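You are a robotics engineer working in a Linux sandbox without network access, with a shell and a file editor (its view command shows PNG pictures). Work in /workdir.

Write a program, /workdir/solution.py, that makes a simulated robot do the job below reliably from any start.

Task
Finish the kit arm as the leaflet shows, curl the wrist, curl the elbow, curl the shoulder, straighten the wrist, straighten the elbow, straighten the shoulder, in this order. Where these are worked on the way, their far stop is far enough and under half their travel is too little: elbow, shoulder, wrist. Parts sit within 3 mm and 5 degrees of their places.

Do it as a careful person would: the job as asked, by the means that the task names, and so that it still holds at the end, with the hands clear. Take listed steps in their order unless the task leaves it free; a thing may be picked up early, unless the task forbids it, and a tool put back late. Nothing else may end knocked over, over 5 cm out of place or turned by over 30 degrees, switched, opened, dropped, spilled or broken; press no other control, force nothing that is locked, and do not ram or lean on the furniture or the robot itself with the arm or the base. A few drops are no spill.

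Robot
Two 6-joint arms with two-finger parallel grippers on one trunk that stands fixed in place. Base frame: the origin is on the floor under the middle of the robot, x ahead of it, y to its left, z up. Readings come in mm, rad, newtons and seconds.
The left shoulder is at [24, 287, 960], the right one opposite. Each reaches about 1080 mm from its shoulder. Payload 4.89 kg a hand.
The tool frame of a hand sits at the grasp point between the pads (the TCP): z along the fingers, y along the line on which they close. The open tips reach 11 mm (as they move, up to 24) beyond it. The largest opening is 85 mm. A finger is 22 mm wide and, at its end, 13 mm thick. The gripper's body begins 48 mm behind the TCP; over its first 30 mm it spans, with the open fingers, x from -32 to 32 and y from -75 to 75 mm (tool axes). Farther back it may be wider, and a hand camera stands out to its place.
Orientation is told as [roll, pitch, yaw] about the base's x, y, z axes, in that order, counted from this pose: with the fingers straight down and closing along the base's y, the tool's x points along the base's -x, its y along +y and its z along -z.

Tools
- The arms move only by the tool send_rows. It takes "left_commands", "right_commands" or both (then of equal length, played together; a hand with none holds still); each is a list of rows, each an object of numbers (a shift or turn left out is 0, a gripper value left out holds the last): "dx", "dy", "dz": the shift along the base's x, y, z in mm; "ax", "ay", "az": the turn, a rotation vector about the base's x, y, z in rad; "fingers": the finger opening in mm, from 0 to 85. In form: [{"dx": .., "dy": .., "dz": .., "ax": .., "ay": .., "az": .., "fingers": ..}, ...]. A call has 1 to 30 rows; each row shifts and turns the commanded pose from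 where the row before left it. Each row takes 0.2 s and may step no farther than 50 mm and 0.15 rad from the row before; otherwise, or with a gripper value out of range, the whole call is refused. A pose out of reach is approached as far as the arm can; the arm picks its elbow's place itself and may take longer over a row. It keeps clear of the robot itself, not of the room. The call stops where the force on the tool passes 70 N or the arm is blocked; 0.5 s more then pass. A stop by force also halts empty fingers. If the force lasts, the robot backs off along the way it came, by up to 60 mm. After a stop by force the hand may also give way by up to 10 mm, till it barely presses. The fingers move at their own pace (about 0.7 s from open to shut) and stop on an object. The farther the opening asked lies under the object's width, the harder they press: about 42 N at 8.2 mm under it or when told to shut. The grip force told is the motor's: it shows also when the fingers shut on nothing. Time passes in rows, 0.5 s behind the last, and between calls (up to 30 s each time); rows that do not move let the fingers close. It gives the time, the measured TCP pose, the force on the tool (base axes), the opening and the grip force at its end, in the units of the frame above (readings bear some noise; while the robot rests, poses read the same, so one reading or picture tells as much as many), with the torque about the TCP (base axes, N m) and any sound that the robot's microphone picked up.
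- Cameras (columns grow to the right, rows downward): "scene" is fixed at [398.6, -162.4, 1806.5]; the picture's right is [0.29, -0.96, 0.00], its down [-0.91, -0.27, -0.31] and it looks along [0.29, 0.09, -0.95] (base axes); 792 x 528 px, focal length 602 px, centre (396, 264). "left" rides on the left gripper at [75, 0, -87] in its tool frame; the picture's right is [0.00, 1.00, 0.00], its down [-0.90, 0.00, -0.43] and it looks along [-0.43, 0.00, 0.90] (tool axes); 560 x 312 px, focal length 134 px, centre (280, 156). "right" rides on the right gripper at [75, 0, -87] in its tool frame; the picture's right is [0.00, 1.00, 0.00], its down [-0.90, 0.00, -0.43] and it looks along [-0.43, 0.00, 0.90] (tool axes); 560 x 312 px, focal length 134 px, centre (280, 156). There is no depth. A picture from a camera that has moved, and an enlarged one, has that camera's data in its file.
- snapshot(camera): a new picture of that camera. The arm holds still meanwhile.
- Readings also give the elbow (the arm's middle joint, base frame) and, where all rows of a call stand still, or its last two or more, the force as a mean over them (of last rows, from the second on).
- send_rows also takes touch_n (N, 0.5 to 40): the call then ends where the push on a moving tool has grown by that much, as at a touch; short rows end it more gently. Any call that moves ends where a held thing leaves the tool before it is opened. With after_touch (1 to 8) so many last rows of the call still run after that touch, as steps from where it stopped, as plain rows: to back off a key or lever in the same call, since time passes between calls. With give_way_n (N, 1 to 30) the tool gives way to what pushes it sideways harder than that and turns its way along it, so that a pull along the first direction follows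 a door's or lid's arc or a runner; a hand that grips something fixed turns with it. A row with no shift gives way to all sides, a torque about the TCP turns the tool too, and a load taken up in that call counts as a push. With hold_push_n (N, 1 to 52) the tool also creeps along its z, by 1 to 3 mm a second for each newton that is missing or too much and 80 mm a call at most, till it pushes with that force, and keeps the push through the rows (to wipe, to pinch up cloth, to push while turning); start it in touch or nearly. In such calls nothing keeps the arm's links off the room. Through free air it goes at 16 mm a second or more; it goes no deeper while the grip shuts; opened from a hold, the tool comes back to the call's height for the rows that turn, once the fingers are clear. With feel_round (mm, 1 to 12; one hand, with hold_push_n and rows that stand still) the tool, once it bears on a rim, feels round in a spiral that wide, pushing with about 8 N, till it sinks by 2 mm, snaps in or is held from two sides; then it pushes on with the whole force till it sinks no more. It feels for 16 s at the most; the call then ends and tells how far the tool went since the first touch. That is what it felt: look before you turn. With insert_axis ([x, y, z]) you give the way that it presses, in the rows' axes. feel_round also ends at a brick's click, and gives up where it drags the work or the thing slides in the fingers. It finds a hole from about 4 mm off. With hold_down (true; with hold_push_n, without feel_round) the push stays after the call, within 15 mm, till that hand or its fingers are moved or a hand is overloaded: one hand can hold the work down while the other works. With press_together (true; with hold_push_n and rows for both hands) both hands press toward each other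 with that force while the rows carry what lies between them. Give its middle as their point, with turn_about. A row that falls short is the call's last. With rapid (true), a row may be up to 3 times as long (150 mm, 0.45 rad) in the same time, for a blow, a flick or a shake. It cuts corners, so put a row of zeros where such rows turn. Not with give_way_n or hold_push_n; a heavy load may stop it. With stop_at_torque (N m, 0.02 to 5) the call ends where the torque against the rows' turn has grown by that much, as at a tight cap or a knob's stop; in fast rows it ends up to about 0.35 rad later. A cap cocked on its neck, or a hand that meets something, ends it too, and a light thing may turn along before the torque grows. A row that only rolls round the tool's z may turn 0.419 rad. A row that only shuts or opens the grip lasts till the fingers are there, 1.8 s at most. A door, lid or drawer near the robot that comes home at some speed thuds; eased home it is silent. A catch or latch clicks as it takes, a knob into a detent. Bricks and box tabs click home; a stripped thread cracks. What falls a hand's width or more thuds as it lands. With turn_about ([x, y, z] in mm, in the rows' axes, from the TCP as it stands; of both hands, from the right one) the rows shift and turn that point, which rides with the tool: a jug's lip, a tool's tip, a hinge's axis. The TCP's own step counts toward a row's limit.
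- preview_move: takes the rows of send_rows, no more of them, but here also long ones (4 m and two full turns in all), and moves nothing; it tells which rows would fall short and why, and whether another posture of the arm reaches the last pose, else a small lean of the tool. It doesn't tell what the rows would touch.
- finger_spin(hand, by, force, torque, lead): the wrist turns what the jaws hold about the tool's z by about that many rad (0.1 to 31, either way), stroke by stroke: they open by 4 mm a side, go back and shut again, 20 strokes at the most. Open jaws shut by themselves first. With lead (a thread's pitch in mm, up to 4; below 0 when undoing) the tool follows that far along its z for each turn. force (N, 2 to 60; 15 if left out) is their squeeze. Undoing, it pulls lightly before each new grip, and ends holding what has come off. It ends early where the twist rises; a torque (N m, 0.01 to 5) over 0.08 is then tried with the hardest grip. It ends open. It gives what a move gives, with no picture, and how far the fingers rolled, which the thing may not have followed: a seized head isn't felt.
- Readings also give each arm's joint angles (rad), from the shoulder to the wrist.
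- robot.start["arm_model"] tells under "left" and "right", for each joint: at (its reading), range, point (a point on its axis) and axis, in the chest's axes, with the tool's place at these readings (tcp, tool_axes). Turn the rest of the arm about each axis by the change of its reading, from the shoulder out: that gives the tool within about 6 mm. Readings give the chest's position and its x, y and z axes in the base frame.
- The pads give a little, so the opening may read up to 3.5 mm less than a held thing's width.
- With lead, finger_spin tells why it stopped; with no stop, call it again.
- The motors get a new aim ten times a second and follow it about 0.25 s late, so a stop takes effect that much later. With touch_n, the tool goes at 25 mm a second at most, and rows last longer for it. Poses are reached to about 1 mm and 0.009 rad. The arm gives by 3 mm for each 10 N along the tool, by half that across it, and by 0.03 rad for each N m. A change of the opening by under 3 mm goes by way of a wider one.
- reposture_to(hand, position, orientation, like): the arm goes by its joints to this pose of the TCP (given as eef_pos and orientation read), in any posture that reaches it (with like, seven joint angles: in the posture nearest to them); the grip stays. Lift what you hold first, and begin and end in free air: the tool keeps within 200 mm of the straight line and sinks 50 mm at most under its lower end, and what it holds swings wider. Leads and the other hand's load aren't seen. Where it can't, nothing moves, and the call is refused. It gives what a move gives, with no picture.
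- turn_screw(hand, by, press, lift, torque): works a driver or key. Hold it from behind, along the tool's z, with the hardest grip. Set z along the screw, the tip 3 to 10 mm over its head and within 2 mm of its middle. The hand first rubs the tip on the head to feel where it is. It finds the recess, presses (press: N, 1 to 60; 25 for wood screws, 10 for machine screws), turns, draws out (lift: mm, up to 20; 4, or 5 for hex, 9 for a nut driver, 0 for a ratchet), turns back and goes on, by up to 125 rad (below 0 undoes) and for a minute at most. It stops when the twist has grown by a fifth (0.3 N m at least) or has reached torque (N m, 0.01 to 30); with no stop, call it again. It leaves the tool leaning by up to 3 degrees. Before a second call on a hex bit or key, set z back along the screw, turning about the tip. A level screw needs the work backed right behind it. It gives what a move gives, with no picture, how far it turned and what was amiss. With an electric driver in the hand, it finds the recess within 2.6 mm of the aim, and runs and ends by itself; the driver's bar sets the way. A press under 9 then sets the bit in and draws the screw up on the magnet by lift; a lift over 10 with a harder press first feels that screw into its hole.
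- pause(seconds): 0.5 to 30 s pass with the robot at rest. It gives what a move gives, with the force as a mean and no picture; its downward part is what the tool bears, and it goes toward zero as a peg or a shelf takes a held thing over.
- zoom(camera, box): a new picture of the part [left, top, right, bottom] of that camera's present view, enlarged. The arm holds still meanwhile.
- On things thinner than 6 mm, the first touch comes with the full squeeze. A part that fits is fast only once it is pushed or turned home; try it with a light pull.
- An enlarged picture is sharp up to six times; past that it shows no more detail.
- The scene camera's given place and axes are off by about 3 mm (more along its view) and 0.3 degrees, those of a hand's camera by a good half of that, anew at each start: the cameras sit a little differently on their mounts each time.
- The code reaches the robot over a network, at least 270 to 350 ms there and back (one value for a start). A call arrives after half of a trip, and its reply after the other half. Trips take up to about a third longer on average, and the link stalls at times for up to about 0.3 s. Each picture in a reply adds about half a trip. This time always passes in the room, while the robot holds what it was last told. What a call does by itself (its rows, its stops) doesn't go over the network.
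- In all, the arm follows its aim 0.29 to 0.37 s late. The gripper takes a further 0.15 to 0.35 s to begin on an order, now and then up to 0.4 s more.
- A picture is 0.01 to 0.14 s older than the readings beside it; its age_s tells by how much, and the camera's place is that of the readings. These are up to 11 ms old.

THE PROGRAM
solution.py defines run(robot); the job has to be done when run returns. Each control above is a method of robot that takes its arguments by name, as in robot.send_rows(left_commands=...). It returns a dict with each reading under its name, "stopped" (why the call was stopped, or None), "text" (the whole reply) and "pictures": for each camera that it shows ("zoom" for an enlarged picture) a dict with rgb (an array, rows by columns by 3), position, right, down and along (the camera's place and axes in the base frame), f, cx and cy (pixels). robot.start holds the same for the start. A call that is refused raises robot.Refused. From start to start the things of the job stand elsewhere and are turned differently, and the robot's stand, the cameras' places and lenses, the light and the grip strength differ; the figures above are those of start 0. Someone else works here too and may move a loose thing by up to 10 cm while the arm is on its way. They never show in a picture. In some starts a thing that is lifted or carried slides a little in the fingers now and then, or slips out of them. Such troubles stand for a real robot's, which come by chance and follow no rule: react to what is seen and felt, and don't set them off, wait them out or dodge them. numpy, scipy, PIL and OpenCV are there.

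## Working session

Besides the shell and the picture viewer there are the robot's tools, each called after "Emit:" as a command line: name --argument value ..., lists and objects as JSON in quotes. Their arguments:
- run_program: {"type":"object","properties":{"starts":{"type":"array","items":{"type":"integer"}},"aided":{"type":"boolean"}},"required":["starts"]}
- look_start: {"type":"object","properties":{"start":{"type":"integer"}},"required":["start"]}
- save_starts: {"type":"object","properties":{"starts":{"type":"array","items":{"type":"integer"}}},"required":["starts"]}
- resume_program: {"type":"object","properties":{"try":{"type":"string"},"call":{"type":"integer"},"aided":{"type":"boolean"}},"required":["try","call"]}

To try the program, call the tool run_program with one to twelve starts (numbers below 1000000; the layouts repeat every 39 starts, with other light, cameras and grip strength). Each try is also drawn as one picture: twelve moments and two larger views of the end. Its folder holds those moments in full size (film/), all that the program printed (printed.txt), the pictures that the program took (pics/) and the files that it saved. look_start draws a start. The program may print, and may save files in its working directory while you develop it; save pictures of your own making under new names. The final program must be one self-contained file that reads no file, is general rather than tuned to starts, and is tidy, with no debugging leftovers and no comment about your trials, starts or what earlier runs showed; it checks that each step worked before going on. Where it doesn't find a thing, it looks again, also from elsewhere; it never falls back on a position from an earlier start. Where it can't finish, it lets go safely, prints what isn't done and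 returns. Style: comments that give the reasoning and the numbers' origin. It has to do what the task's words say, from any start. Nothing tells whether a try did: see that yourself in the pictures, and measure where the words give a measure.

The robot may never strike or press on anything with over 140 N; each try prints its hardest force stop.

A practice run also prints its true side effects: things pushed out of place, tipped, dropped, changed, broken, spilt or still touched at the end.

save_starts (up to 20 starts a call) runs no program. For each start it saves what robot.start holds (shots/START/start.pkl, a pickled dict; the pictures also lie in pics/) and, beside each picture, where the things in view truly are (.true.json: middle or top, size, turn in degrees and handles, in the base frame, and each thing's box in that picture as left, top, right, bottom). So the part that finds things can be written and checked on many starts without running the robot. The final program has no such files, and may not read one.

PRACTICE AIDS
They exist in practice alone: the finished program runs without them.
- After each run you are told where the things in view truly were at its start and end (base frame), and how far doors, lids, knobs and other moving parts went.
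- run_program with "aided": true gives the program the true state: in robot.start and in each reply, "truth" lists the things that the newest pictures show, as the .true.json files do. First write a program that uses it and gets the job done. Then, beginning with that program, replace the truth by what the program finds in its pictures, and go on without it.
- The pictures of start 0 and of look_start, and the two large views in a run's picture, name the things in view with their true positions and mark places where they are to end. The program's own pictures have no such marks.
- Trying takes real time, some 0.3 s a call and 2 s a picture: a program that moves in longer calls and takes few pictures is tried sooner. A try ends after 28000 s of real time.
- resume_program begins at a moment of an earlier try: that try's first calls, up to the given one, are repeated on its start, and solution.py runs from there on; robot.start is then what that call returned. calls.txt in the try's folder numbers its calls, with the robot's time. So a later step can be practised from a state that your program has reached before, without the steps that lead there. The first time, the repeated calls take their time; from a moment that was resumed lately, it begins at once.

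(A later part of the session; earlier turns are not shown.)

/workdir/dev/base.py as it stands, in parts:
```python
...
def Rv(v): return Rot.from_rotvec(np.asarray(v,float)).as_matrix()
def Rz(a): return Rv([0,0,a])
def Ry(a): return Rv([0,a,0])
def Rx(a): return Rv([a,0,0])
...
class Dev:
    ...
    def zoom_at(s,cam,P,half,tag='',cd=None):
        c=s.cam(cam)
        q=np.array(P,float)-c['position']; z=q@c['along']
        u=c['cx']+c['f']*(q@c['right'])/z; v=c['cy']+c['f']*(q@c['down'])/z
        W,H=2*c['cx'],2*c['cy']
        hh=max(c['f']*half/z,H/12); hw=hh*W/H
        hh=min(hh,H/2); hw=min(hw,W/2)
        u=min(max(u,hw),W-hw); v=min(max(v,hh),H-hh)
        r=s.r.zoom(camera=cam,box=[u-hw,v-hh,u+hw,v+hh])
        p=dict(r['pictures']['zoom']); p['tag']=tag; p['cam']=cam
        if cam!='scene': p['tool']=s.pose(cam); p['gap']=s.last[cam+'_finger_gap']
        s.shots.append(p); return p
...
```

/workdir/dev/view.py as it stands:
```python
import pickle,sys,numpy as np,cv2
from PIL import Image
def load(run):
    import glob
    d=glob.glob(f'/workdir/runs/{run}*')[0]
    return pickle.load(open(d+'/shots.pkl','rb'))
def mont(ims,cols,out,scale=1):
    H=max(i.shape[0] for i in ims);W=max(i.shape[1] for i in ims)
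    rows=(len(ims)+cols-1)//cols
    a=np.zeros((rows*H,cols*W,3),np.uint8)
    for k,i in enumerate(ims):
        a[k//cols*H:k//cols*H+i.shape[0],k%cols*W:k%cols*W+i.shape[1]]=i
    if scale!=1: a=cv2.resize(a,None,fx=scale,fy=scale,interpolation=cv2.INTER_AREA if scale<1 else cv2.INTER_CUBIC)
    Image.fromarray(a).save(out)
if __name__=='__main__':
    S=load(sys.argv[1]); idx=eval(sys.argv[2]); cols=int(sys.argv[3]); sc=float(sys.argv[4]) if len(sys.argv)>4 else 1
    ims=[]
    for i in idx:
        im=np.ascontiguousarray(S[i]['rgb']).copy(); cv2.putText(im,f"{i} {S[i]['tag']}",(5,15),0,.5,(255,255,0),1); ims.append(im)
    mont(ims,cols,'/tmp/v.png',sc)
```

View /tmp/v1.png

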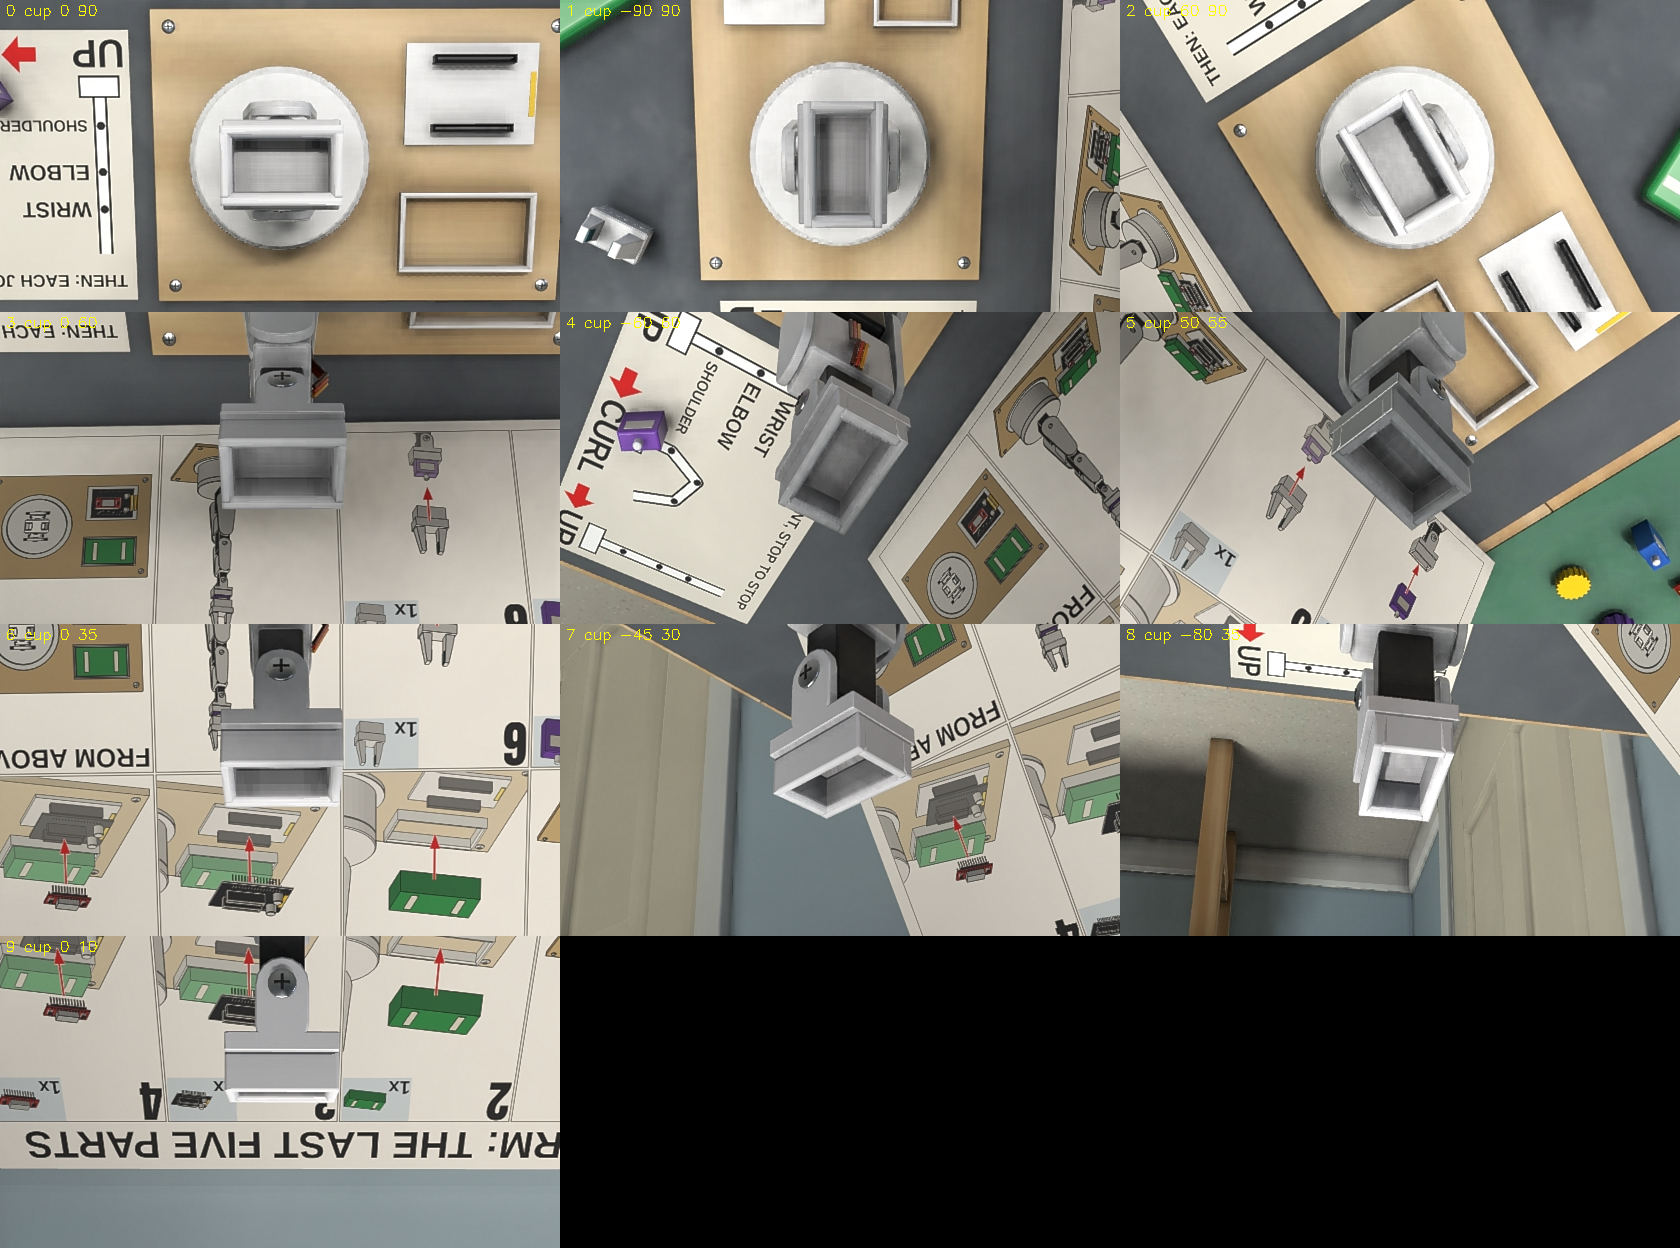

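View /tmp/v2.png

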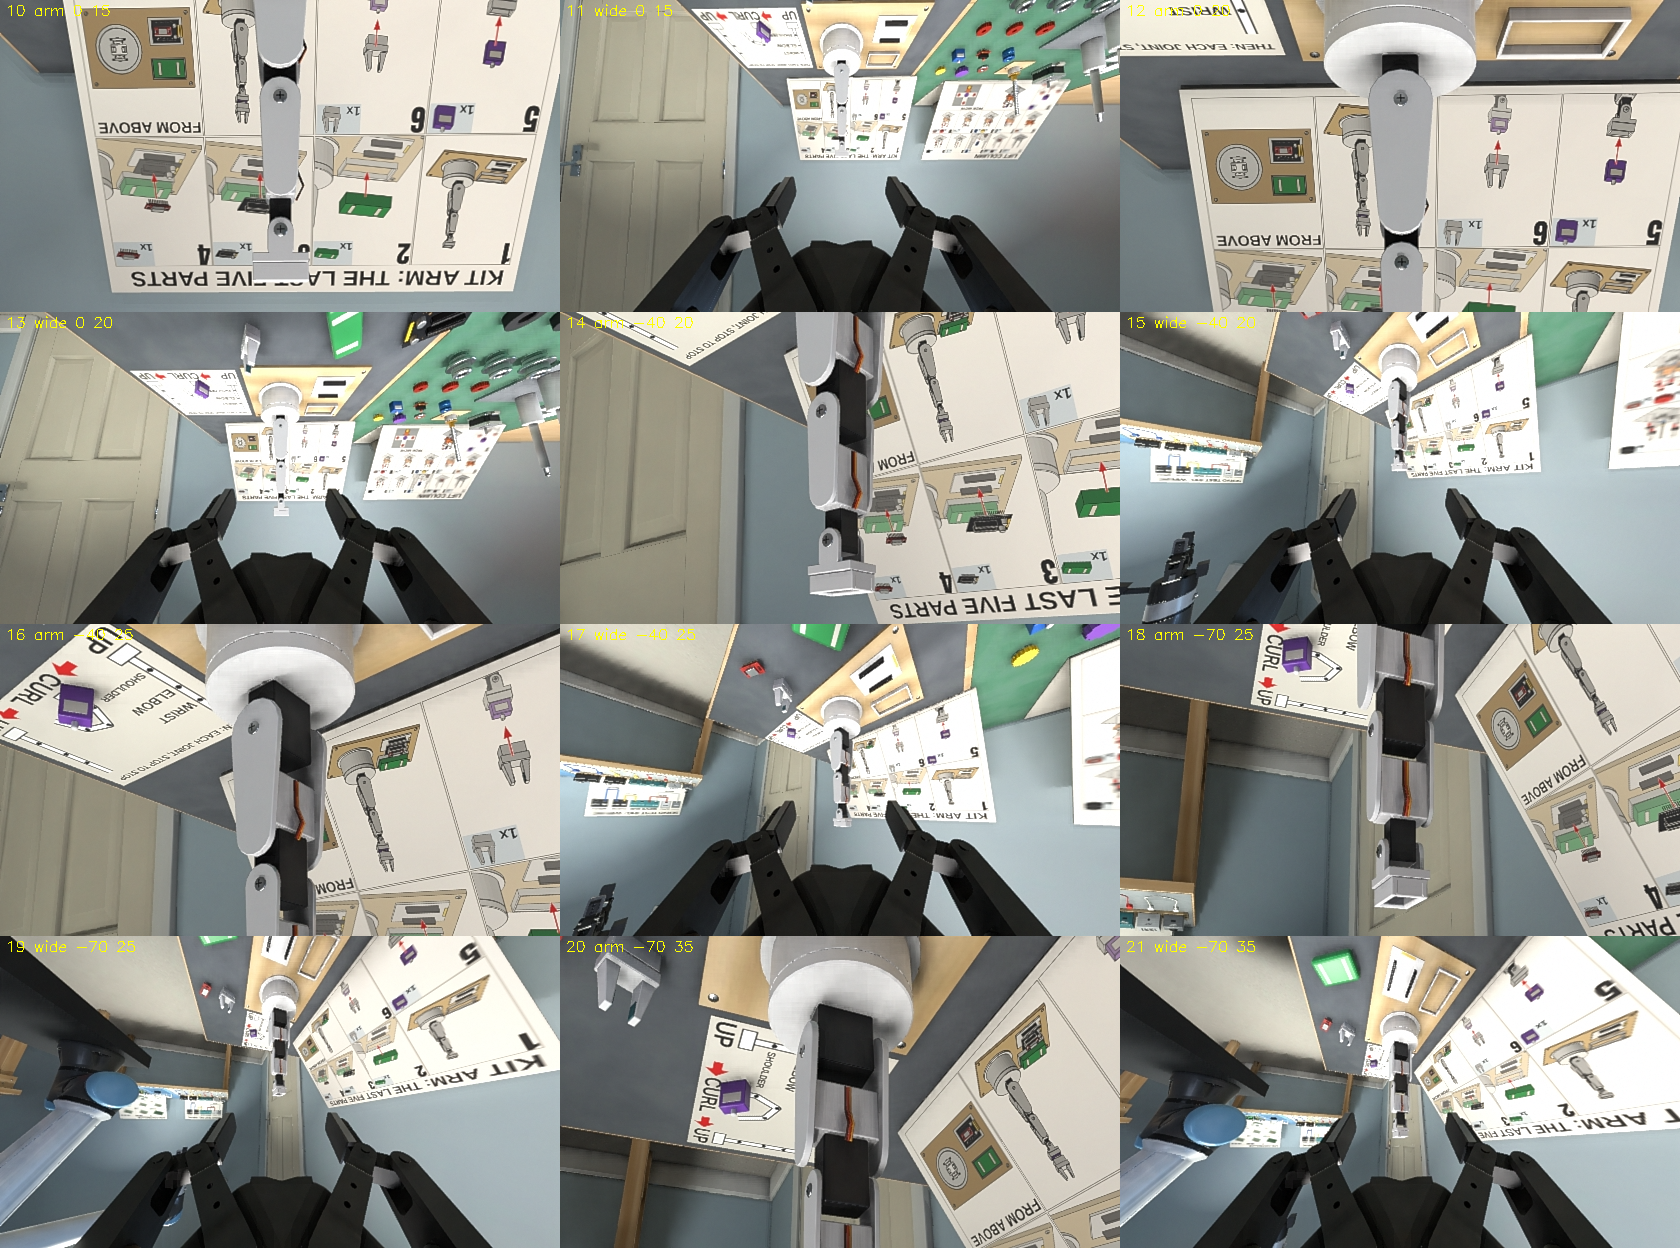

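View /tmp/v3.png

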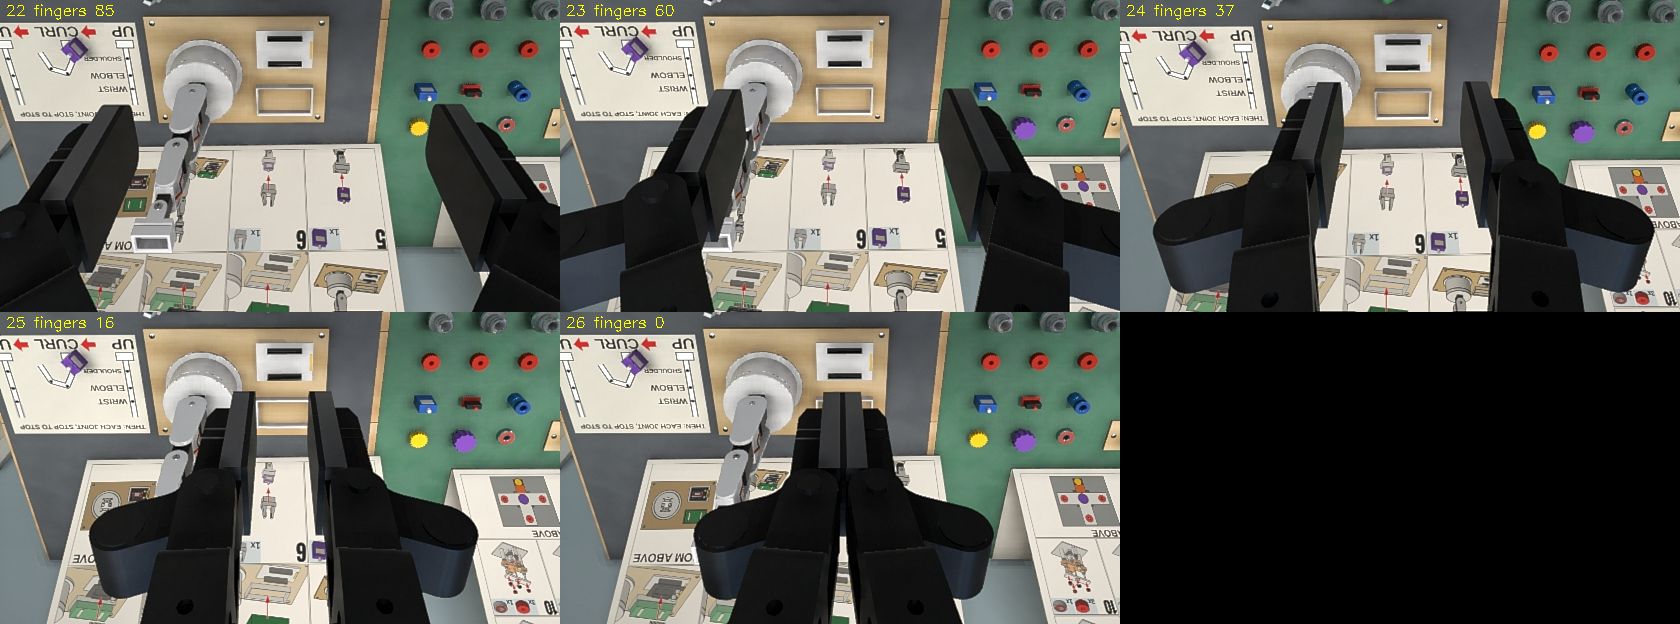

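View /tmp/v4.png

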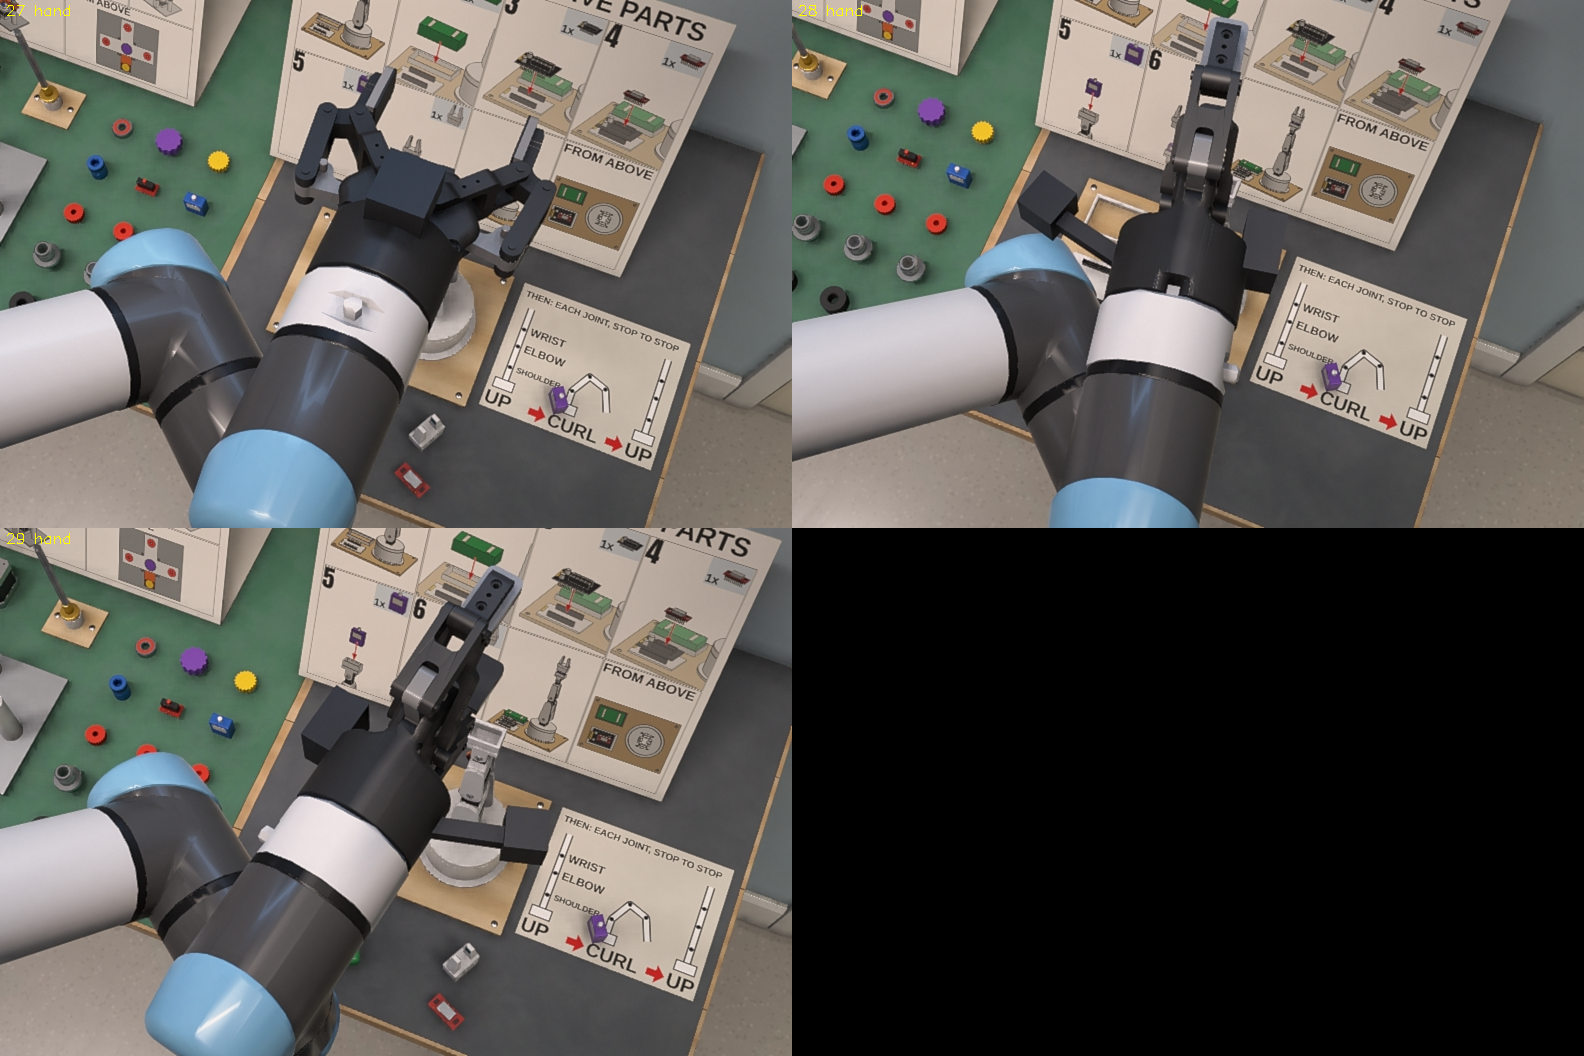

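```bash
cd /workdir/dev; cat > ortho.py <<'E'
import numpy as np, cv2
from view import *
from base import *
def proj(p,P):
    q=np.asarray(P,float)-p['position']; z=q@p['along']
    return np.stack([p['cx']+p['f']*(q@p['right'])/z,p['cy']+p['f']*(q@p['down'])/z],-1)
def ortho(p,O,U,V,ur,vr,s=8,grid=10,gamma=1.0,label=''):
    us=np.arange(ur[0],ur[1],1/s)+.5/s; vs=np.arange(vr[1],vr[0],-1/s)-.5/s
    P=np.array(O,float)+us[None,:,None]*np.array(U,float)+vs[:,None,None]*np.array(V,float)
    uv=(proj(p,P)-.5).astype(np.float32)
    im=cv2.remap(np.ascontiguousarray(p['rgb']),uv[...,0],uv[...,1],cv2.INTER_CUBIC)
    im=(255*(im/255.)**gamma).astype(np.uint8)
    for u in range(int(np.ceil(ur[0]/grid))*grid,int(ur[1])+1,grid):
        x=int((u-ur[0])*s); cv2.putText(im,str(u),(x+2,12),0,.4,(0,255,255),1)
        for v in range(int(np.ceil(vr[0]/grid))*grid,int(vr[1])+1,grid):
            y=int((vr[1]-v)*s); cv2.drawMarker(im,(x,y),(255,0,255),cv2.MARKER_CROSS,5,1)
            if u==int(np.ceil(ur[0]/grid))*grid: cv2.putText(im,str(v),(2,y-2),0,.4,(0,255,255),1)
    cv2.putText(im,label,(30,im.shape[0]-6),0,.5,(255,255,0),1)
    return im
def tri(obs):
    A=np.zeros((3,3));b=np.zeros(3)
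    for p,(u,v) in obs:
        d=p['along']+p['right']*(u-p['cx'])/p['f']+p['down']*(v-p['cy'])/p['f']; d/=np.linalg.norm(d)
        M=np.eye(3)-np.outer(d,d); A+=M; b+=M@p['position']
    X=np.linalg.solve(A,b)
    return X,[np.round(proj(p,X)-uv,1) for p,uv in obs]
E
cat > /tmp/a.py <<'E'
import sys; sys.path.insert(0,'/workdir/dev')
from ortho import *
S=load('004'); K=np.array([658,0,742.])
ims=[ortho(S[i],K+[0,0,z],[0,-1,0],[1,0,0],(-165,85),(-90,90),3,label=f'{i} z{z}') for i,z in [(1,4),(5,4),(9,4),(17,4)]]
mont(ims,2,'/tmp/v1.png')
ims=[ortho(S[i],K+[0,0,z],[0,-1,0],[1,0,0],(-140,-55),(-70,-5),6,gamma=.6,label=f'{i} z{z}') for z in (6,15) for i in [3,7,11]]
mont(ims,3,'/tmp/v2.png')
E
python3 /tmp/a.py; python3 view.py 004 "range(12,28)" 4 .8
```

```text
(no output)
```

View /tmp/v1.png

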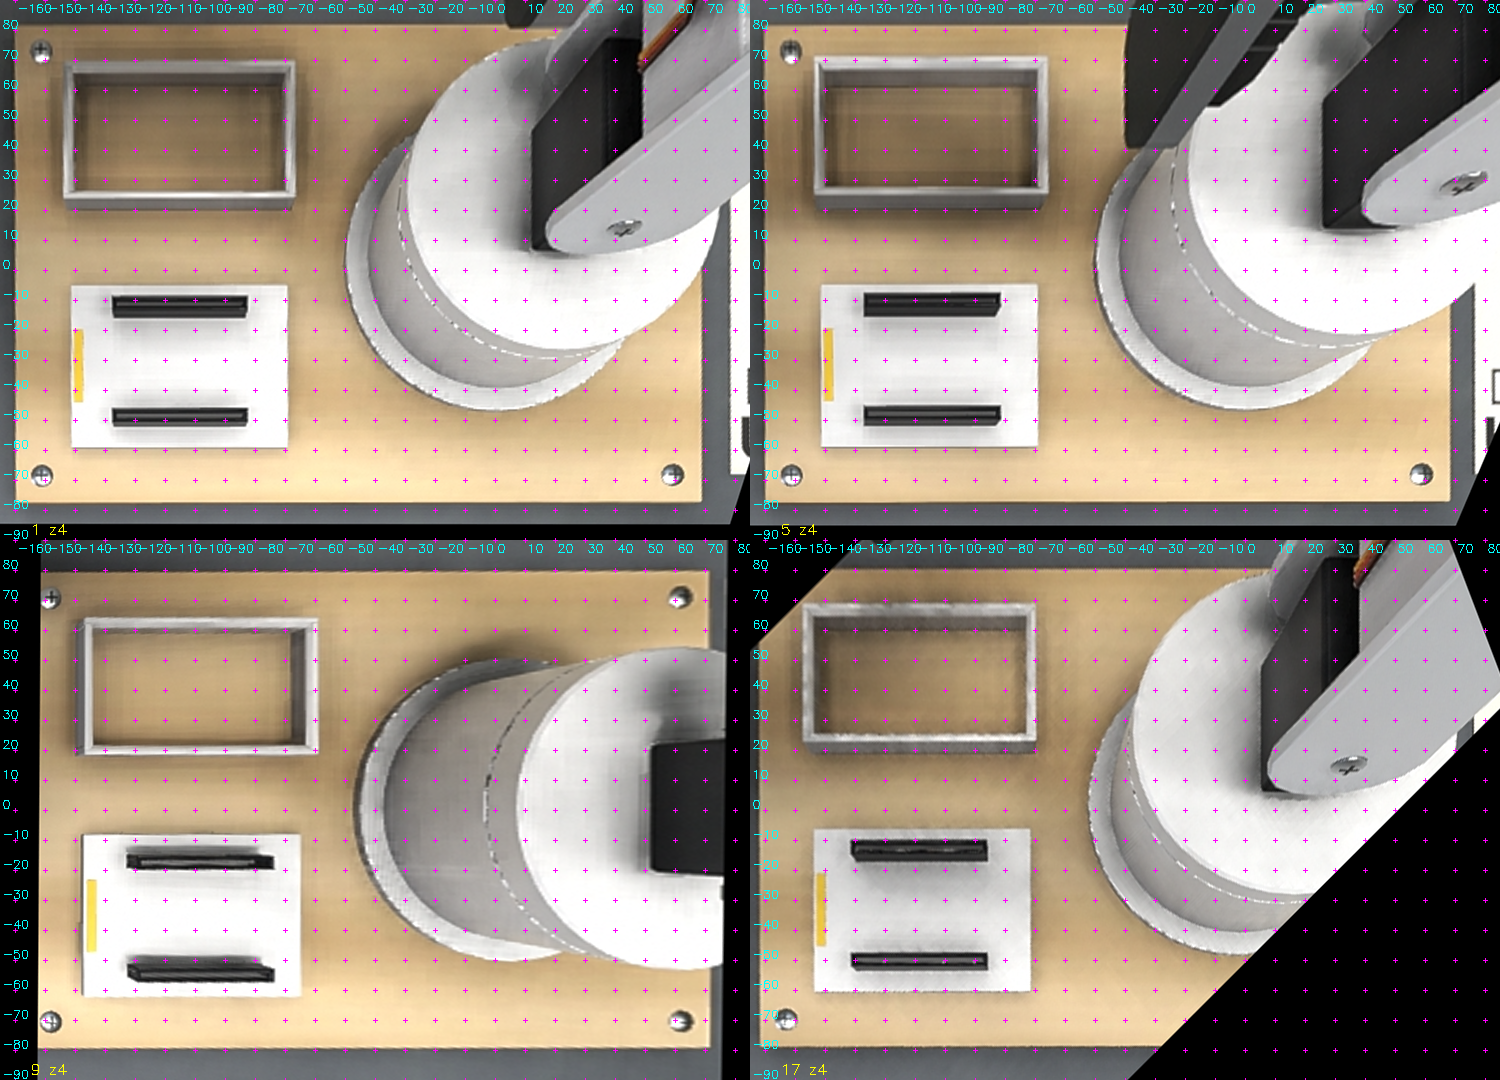

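View /tmp/v2.png

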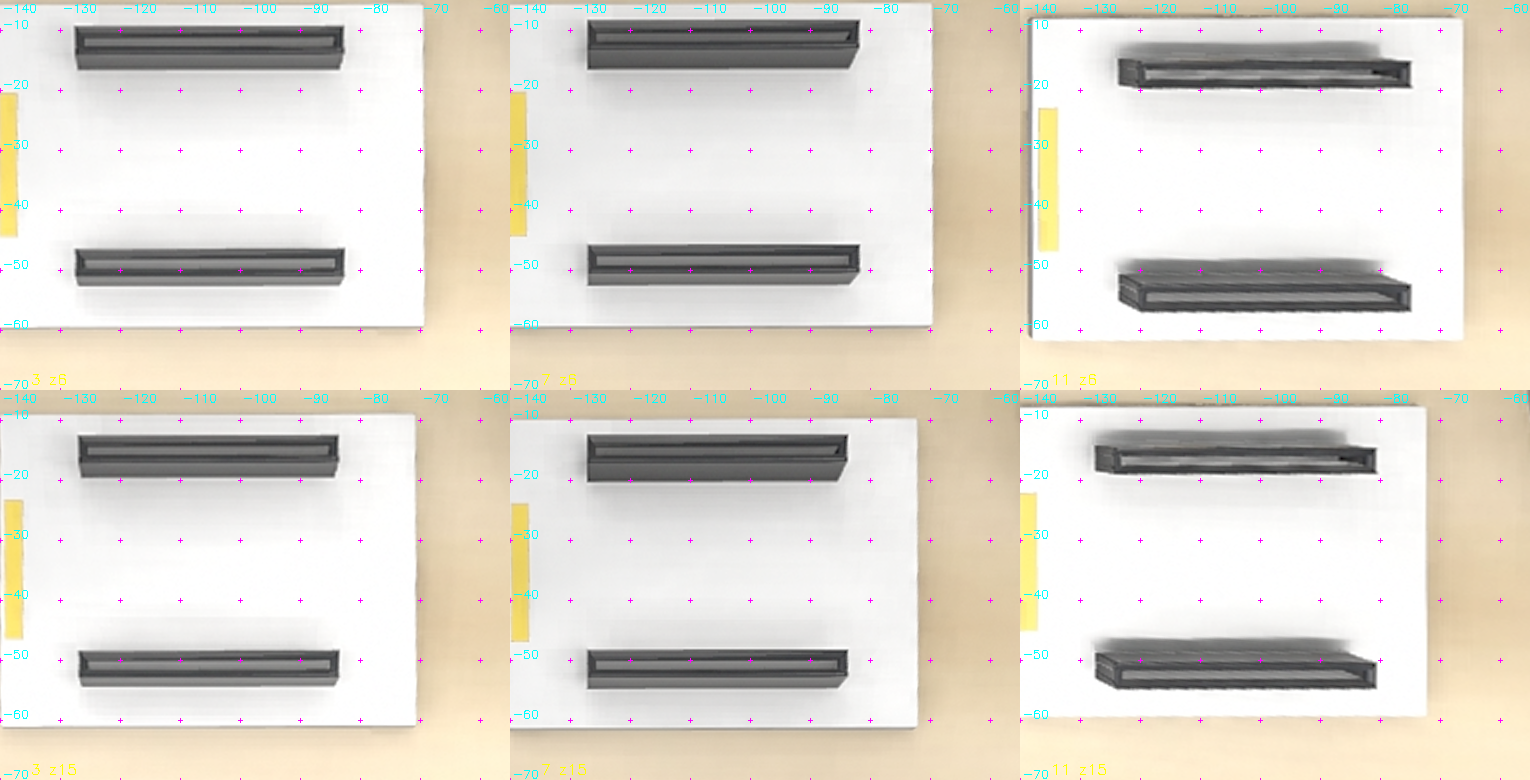

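```bash
cd /workdir/dev; cat > geo.py <<'E'
"""offline geometry fitter (development only)"""
import numpy as np, cv2
from scipy.spatial import ConvexHull
from base import *
from view import *
class Model:
    def __init__(s): s.V=[]; s.E=[]; s.planes=[]
    def solid(s,pts,w=1.,crease=35,fast=False):
        pts=np.array(pts,float); o=len(s.V); s.V+=list(pts)
        if Model.FAST: return
        h=ConvexHull(pts); s.planes.append(np.unique(np.round(h.equations,5),axis=0))
        if w==0: return
        for a in range(len(h.simplices)):
            for k in range(3):
                b=h.neighbors[a,k]
                if b<a: continue
                n1,n2=h.equations[a,:3],h.equations[b,:3]
                if n1@n2>.99999: continue
                i,j=np.delete(h.simplices[a],k)
                s.E.append((o+i,o+j,n1,n2,n1@n2<np.cos(crease*D),w))
    def mark(s,pts,n,w=1.,closed=True):
        o=len(s.V); s.V+=list(np.array(pts,float)); n=np.array(n,float)
        for k in range(len(pts)-(0 if closed else 1)): s.E.append((o+k,o+(k+1)%len(pts),n,n,True,w))
    FAST=False
    def samples(s,step):
        V=np.array(s.V); out=[]
        for i,j,n1,n2,c,w in s.E:
            L=np.linalg.norm(V[i]-V[j]); n=max(1,int(L/step))
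            for t in (np.arange(n)+.5)/n: out.append((i,j,t,*n1,*n2,c,w*min(1,L/step)))
        a=np.array(out); return a[:,0].astype(int),a[:,1].astype(int),a[:,2:3],a[:,3:6],a[:,6:9],a[:,9]>0,a[:,10]
def rect(x,y,lx,ly,z): return [(x-lx/2,y-ly/2,z),(x+lx/2,y-ly/2,z),(x+lx/2,y+ly/2,z),(x-lx/2,y+ly/2,z)]
def box(x,y,lx,ly,z0,z1): return rect(x,y,lx,ly,z0)+rect(x,y,lx,ly,z1)
def ring(x,y,r,z,n=24): return [(x+r*np.cos(a),y+r*np.sin(a),z) for a in np.arange(n)*2*np.pi/n]
def cyl(x,y,r,z0,z1,n=24): return ring(x,y,r,z0,n)+ring(x,y,r,z1,n)
def hidden(planes,c,P,eps=.15):
    hid=np.zeros(len(P),bool)
    for q in planes:
        a=P@q[:,:3].T+q[:,3]+eps; b=(c-P)@q[:,:3].T
        with np.errstate(all='ignore'): t=-a/b
        t0=np.where(b<0,t,0).max(1).clip(0); t1=np.where(b>0,t,1).min(1).clip(None,1)
        hid|=(t0<t1)&~((np.abs(b)<1e-12)&(a>0)).any(1)
    return hid
def cam(p,he):
    R=np.array([p['right'],p['down'],p['along']]); u,_,vt=np.linalg.svd(R); R=u@vt
    return p['position']+R.T@he[:3], Rv(he[3:]*1e-3).T@R
def proj(p,c,R,P):
    q=(P-c)@R.T; return q[:,:2]/q[:,2:]*p['f']+[p['cx'],p['cy']], q[:,2]
def tip(g): return 11+np.sqrt(57.49**2-(g/2-5.7)**2)-44
def finger_planes(p):
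    if 'tool' not in p or p['cam']=='scene': return []
    t,R=p['tool']; g=p['gap']; m=Model()
    for s in (-1,1):
        m.solid(np.array(box(0,s*(g/2+7),24,16,tip(g)-45,tip(g)+1))@R.T+t,0)
        m.solid(np.array(box(0,s*(g/2+15),42,36,tip(g)-50,tip(g)-32)+box(0,s*35,42,70,-90,-89))@R.T+t,0)
    m.solid(np.array(box(0,0,66,90,-140,-46))@R.T+t,0)
    return m.planes
def prep(p):
    if 'img' not in p: p['img']=cv2.GaussianBlur((p['rgb'].astype(np.float32)/255)**.8*255,(0,0),.7)
    return p['img']
def match(p,uv,nrm,rng):
    img=prep(p); k=np.arange(-np.ceil(rng)-2,np.ceil(rng)+2.1,.5); tan=np.stack([-nrm[:,1],nrm[:,0]],1)
    prof=0
    for o in (-1.5,0,1.5):
        m=(uv[:,None]+k[None,:,None]*nrm[:,None]+o*tan[:,None]-.5).astype(np.float32)
        prof=prof+cv2.remap(img,m[...,0],m[...,1],cv2.INTER_CUBIC,borderMode=cv2.BORDER_REPLICATE)/3
    g=np.linalg.norm(prof[:,2:]-prof[:,:-2],axis=2); k=k[1:-1]
    pk=(g[:,1:-1]>=g[:,2:])&(g[:,1:-1]>g[:,:-2])
    sc=np.where(pk,g[:,1:-1]*np.exp(-.5*(k[1:-1]/rng*1.3)**2),0); b=sc.argmax(1)+1; r=np.arange(len(b))
    a,c,e=g[r,b-1],g[r,b],g[r,b+1]
    d=k[b]+.5*.5*(a-e)/np.minimum(a-2*c+e,-1e-6)
    return d,np.where(sc.max(1)>0,c,0)
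def fit(build,G,sig,views,ranges,step=1.5,out=None,cols=3,scale=1,extra=(),verbose=True):
    """G dict of params incl. X,Y,Z,A (pose) and he_<cam>0..5; sig: prior sigma of free ones"""
    G=dict(G); G0=dict(G); names=list(sig)
    def pose(g): return Rz(g['A']*D)@Rx(g.get('B',0)*D)@Ry(g.get('C',0)*D),np.array([g['X'],g['Y'],g['Z']])
    def he(g,p): return np.array([g.get(f"{p['cam']}{k}",0.) for k in range(6)])
    for it,rng in enumerate(ranges):
        Model.FAST=False; m=build(G); I,J,T,N1,N2,CR,W=m.samples(step); V=np.array(m.V); P=V[I]*(1-T)+V[J]*T; TT=V[J]-V[I]; TT/=np.linalg.norm(TT,axis=1)[:,None]
        Rm,t=pose(G); obs=[]
        for p in views:
            c,R=cam(p,he(G,p)); cm=(c-t)@Rm; v=cm-P; v/=np.linalg.norm(v,axis=1)[:,None]
            f1,f2=(N1*v).sum(1),(N2*v).sum(1)
            ok=np.where(CR,np.maximum(f1,f2)>.1,f1*f2<0)&~hidden(m.planes,cm,P)
            Pw=P@Rm.T+t; ok&=~hidden(finger_planes(p)+list(extra),c,Pw)
            uv,z=proj(p,c,R,Pw); H,Wd=p['rgb'].shape[:2]
            ok&=(z>5)&(uv>5).all(1)&(uv<[Wd-5,H-5]).all(1)
            ix=np.nonzero(ok)[0]
            if len(ix)==0: obs.append(None); continue
            tt=proj(p,c,R,Pw[ix]+.01*TT[ix]@Rm.T)[0]-uv[ix]; tt/=np.linalg.norm(tt,axis=1)[:,None]; n=np.stack([tt[:,1],-tt[:,0]],1)
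            s=p['f']/np.median(z[ix]); r=max(1.5,rng*s)
            d,g=match(p,uv[ix],n,r)
            obs.append((ix,uv[ix]+d[:,None]*n,n,W[ix]*g**2/(g**2+15**2),r,s))
        Model.FAST=True
        def res(g):
            V=np.array(build(g).V); Rm,t=pose(g); Pw=(V[I]*(1-T)+V[J]*T)@Rm.T+t
            return np.concatenate([((proj(p,*cam(p,he(g,p)),Pw[o[0]])[0]-o[1])*o[2]).sum(1) for p,o in zip(views,obs) if o])
        r0=res(G); Jm=np.stack([(res({**G,n:G[n]+.01})-r0)/.01 for n in names],1)
        w0=np.concatenate([o[3] for o in obs if o]); sc=np.concatenate([np.full(len(o[0]),max(.5,o[4]/4)) for o in obs if o])
        pr=np.array([1/sig[n]**2 for n in names]); x0=np.array([G[n]-G0[n] for n in names]); dx=np.zeros(len(names))
        for _ in range(6):
            r=r0+Jm@dx; w=w0/(1+(r/sc)**2)/sc**2/4
            Hs=Jm.T@(Jm*w[:,None])+np.diag(pr); dx=-np.linalg.solve(Hs,Jm.T@(w*r0)+pr*x0)
        for n,d in zip(names,dx): G[n]+=d
        Model.FAST=False
    sd=np.sqrt(np.diag(np.linalg.inv(Hs)))
    if verbose:
        print(' '.join(f'{n}={G[n]:.2f}({s:.2f})' for n,s in zip(names,sd)))
        print('median res px',np.median(np.abs(r[w0>.5])),'n',len(r))
    if out:
        ims=[];k=0
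        for p,o in zip(views,obs):
            if not o: continue
            im=cv2.resize((255*(p['rgb']/255.)**.7).astype(np.uint8),None,fx=scale,fy=scale,interpolation=cv2.INTER_CUBIC)
            rr=r[k:k+len(o[0])]; k+=len(o[0]); pp=o[1]+rr[:,None]*o[2]
            for q,e,w in zip(pp,rr,o[3]): 
                x,y=(q*scale).astype(int); im[y:y+2,x:x+2]=(0,255,0) if abs(e)<.7 and w>.1 else (255,0,0) if w>.1 else (0,0,255)
            ims.append(im)
        mont(ims,cols,out)
    return G
E
cat > g1.py <<'E'
from geo import *
def kit(g):
    m=Model()
    m.solid(box(g['px'],g['py'],g['plx'],g['ply'],0,g['pz']))
    m.solid(box(g['bx'],g['by'],g['blx'],g['bly'],g['pz'],g['bz']))
    m.mark(rect(g['bx'],g['yy'],g['ylx'],g['yly'],g['bz']+g['yz']),[0,0,1])
    for s in (-1,1): m.solid(box(g['sx']+s*g['sd'],g['sy'],g['slx'],g['sly'],g['bz'],g['sz']))
    for s in (-1,1):
        m.solid(box(g['tx']+s*(g['tlx']-g['tw'])/2,g['ty'],g['tw'],g['tly'],g['pz'],g['tz']),.5)
        m.solid(box(g['tx'],g['ty']+s*(g['tly']-g['tw'])/2,g['tlx'],g['tw'],g['pz'],g['tz']),.5)
    m.solid(cyl(g['cx'],g['cy'],g['r1'],g['pz'],g['z1'],48))
    m.solid(cyl(g['cx'],g['cy'],g['r2'],g['z1'],g['z2'],48))
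    m.solid(box(0,0,50,34,g['z2'],280),0)
    return m
if __name__=='__main__':
    S=load('004'); S6=load('006')
    views=[p for p in S if p['f']>200]+S6[:3]
    G=dict(X=658,Y=0,Z=742,A=0,px=0,py=46,plx=158,ply=228,pz=4,bx=-34.5,by=105,blx=54,bly=72,bz=6,yy=138.5,ylx=24,yly=3,yz=0.1,sx=-34.5,sd=18,sy=105,slx=4.3,sly=43.5,sz=15,tx=41,ty=105,tlx=44,tly=76,tw=3,tz=13,cx=0,cy=0,r1=49,z1=7,r2=43,z2=52)
    for k in range(6): G[f'left{k}']=0
    G=fit(kit,G,{**{f'left{k}':3 for k in range(6)},'X':3,'Y':3,'A':1,'Z':2},views,[4,3,2,1.5])
    sig={k:2 for k in G if k not in('cx','cy','A')}; sig['z2']=5; sig['Z']=.001; G['Z']=742
    G=fit(kit,G,sig,views,[3,2,2,1.5,1,1,.7,.5,.5],out='/tmp/v.png',cols=4)
    pickle.dump(G,open('/tmp/kitG.pkl','wb'))
E
time python3 g1.py
```

```text
left0=-0.75(0.06) left1=-1.32(0.08) left2=-3.70(0.07) left3=0.79(0.22) left4=1.23(0.21) left5=1.15(0.29) X=657.29(0.04) Y=-0.14(0.02) A=0.18(0.02) Z=744.62(0.06)
median res px 0.7713590784628606 n 28418
X=657.64(0.02) Y=-0.18(0.03) Z=742.00(0.00) px=-0.02(0.02) py=45.03(0.03) plx=159.77(0.04) ply=229.67(0.04) pz=6.54(0.03) bx=-34.92(0.03) by=105.08(0.03) blx=53.61(0.03) bly=71.72(0.03) bz=9.39(0.04) yy=138.95(0.04) ylx=24.02(0.15) yly=4.08(0.04) yz=-0.08(0.05) sx=-34.85(0.02) sd=18.02(0.01) sy=104.99(0.04) slx=4.48(0.02) sly=43.58(0.05) sz=17.84(0.04) tx=40.04(0.03) ty=104.96(0.03) tlx=44.25(0.03) tly=75.17(0.04) tw=3.00(0.02) tz=15.15(0.04) r1=49.97(0.02) z1=10.21(0.04) r2=42.87(0.02) z2=55.44(0.05) left0=-0.78(0.03) left1=-0.96(0.04) left2=-4.83(0.06) left3=1.22(0.10) left4=1.19(0.11) left5=-0.10(0.11)
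median res px 0.30102172828192475 n 28238
real	0m23.529s
user	0m38.745s
sys	0m0.640s
```

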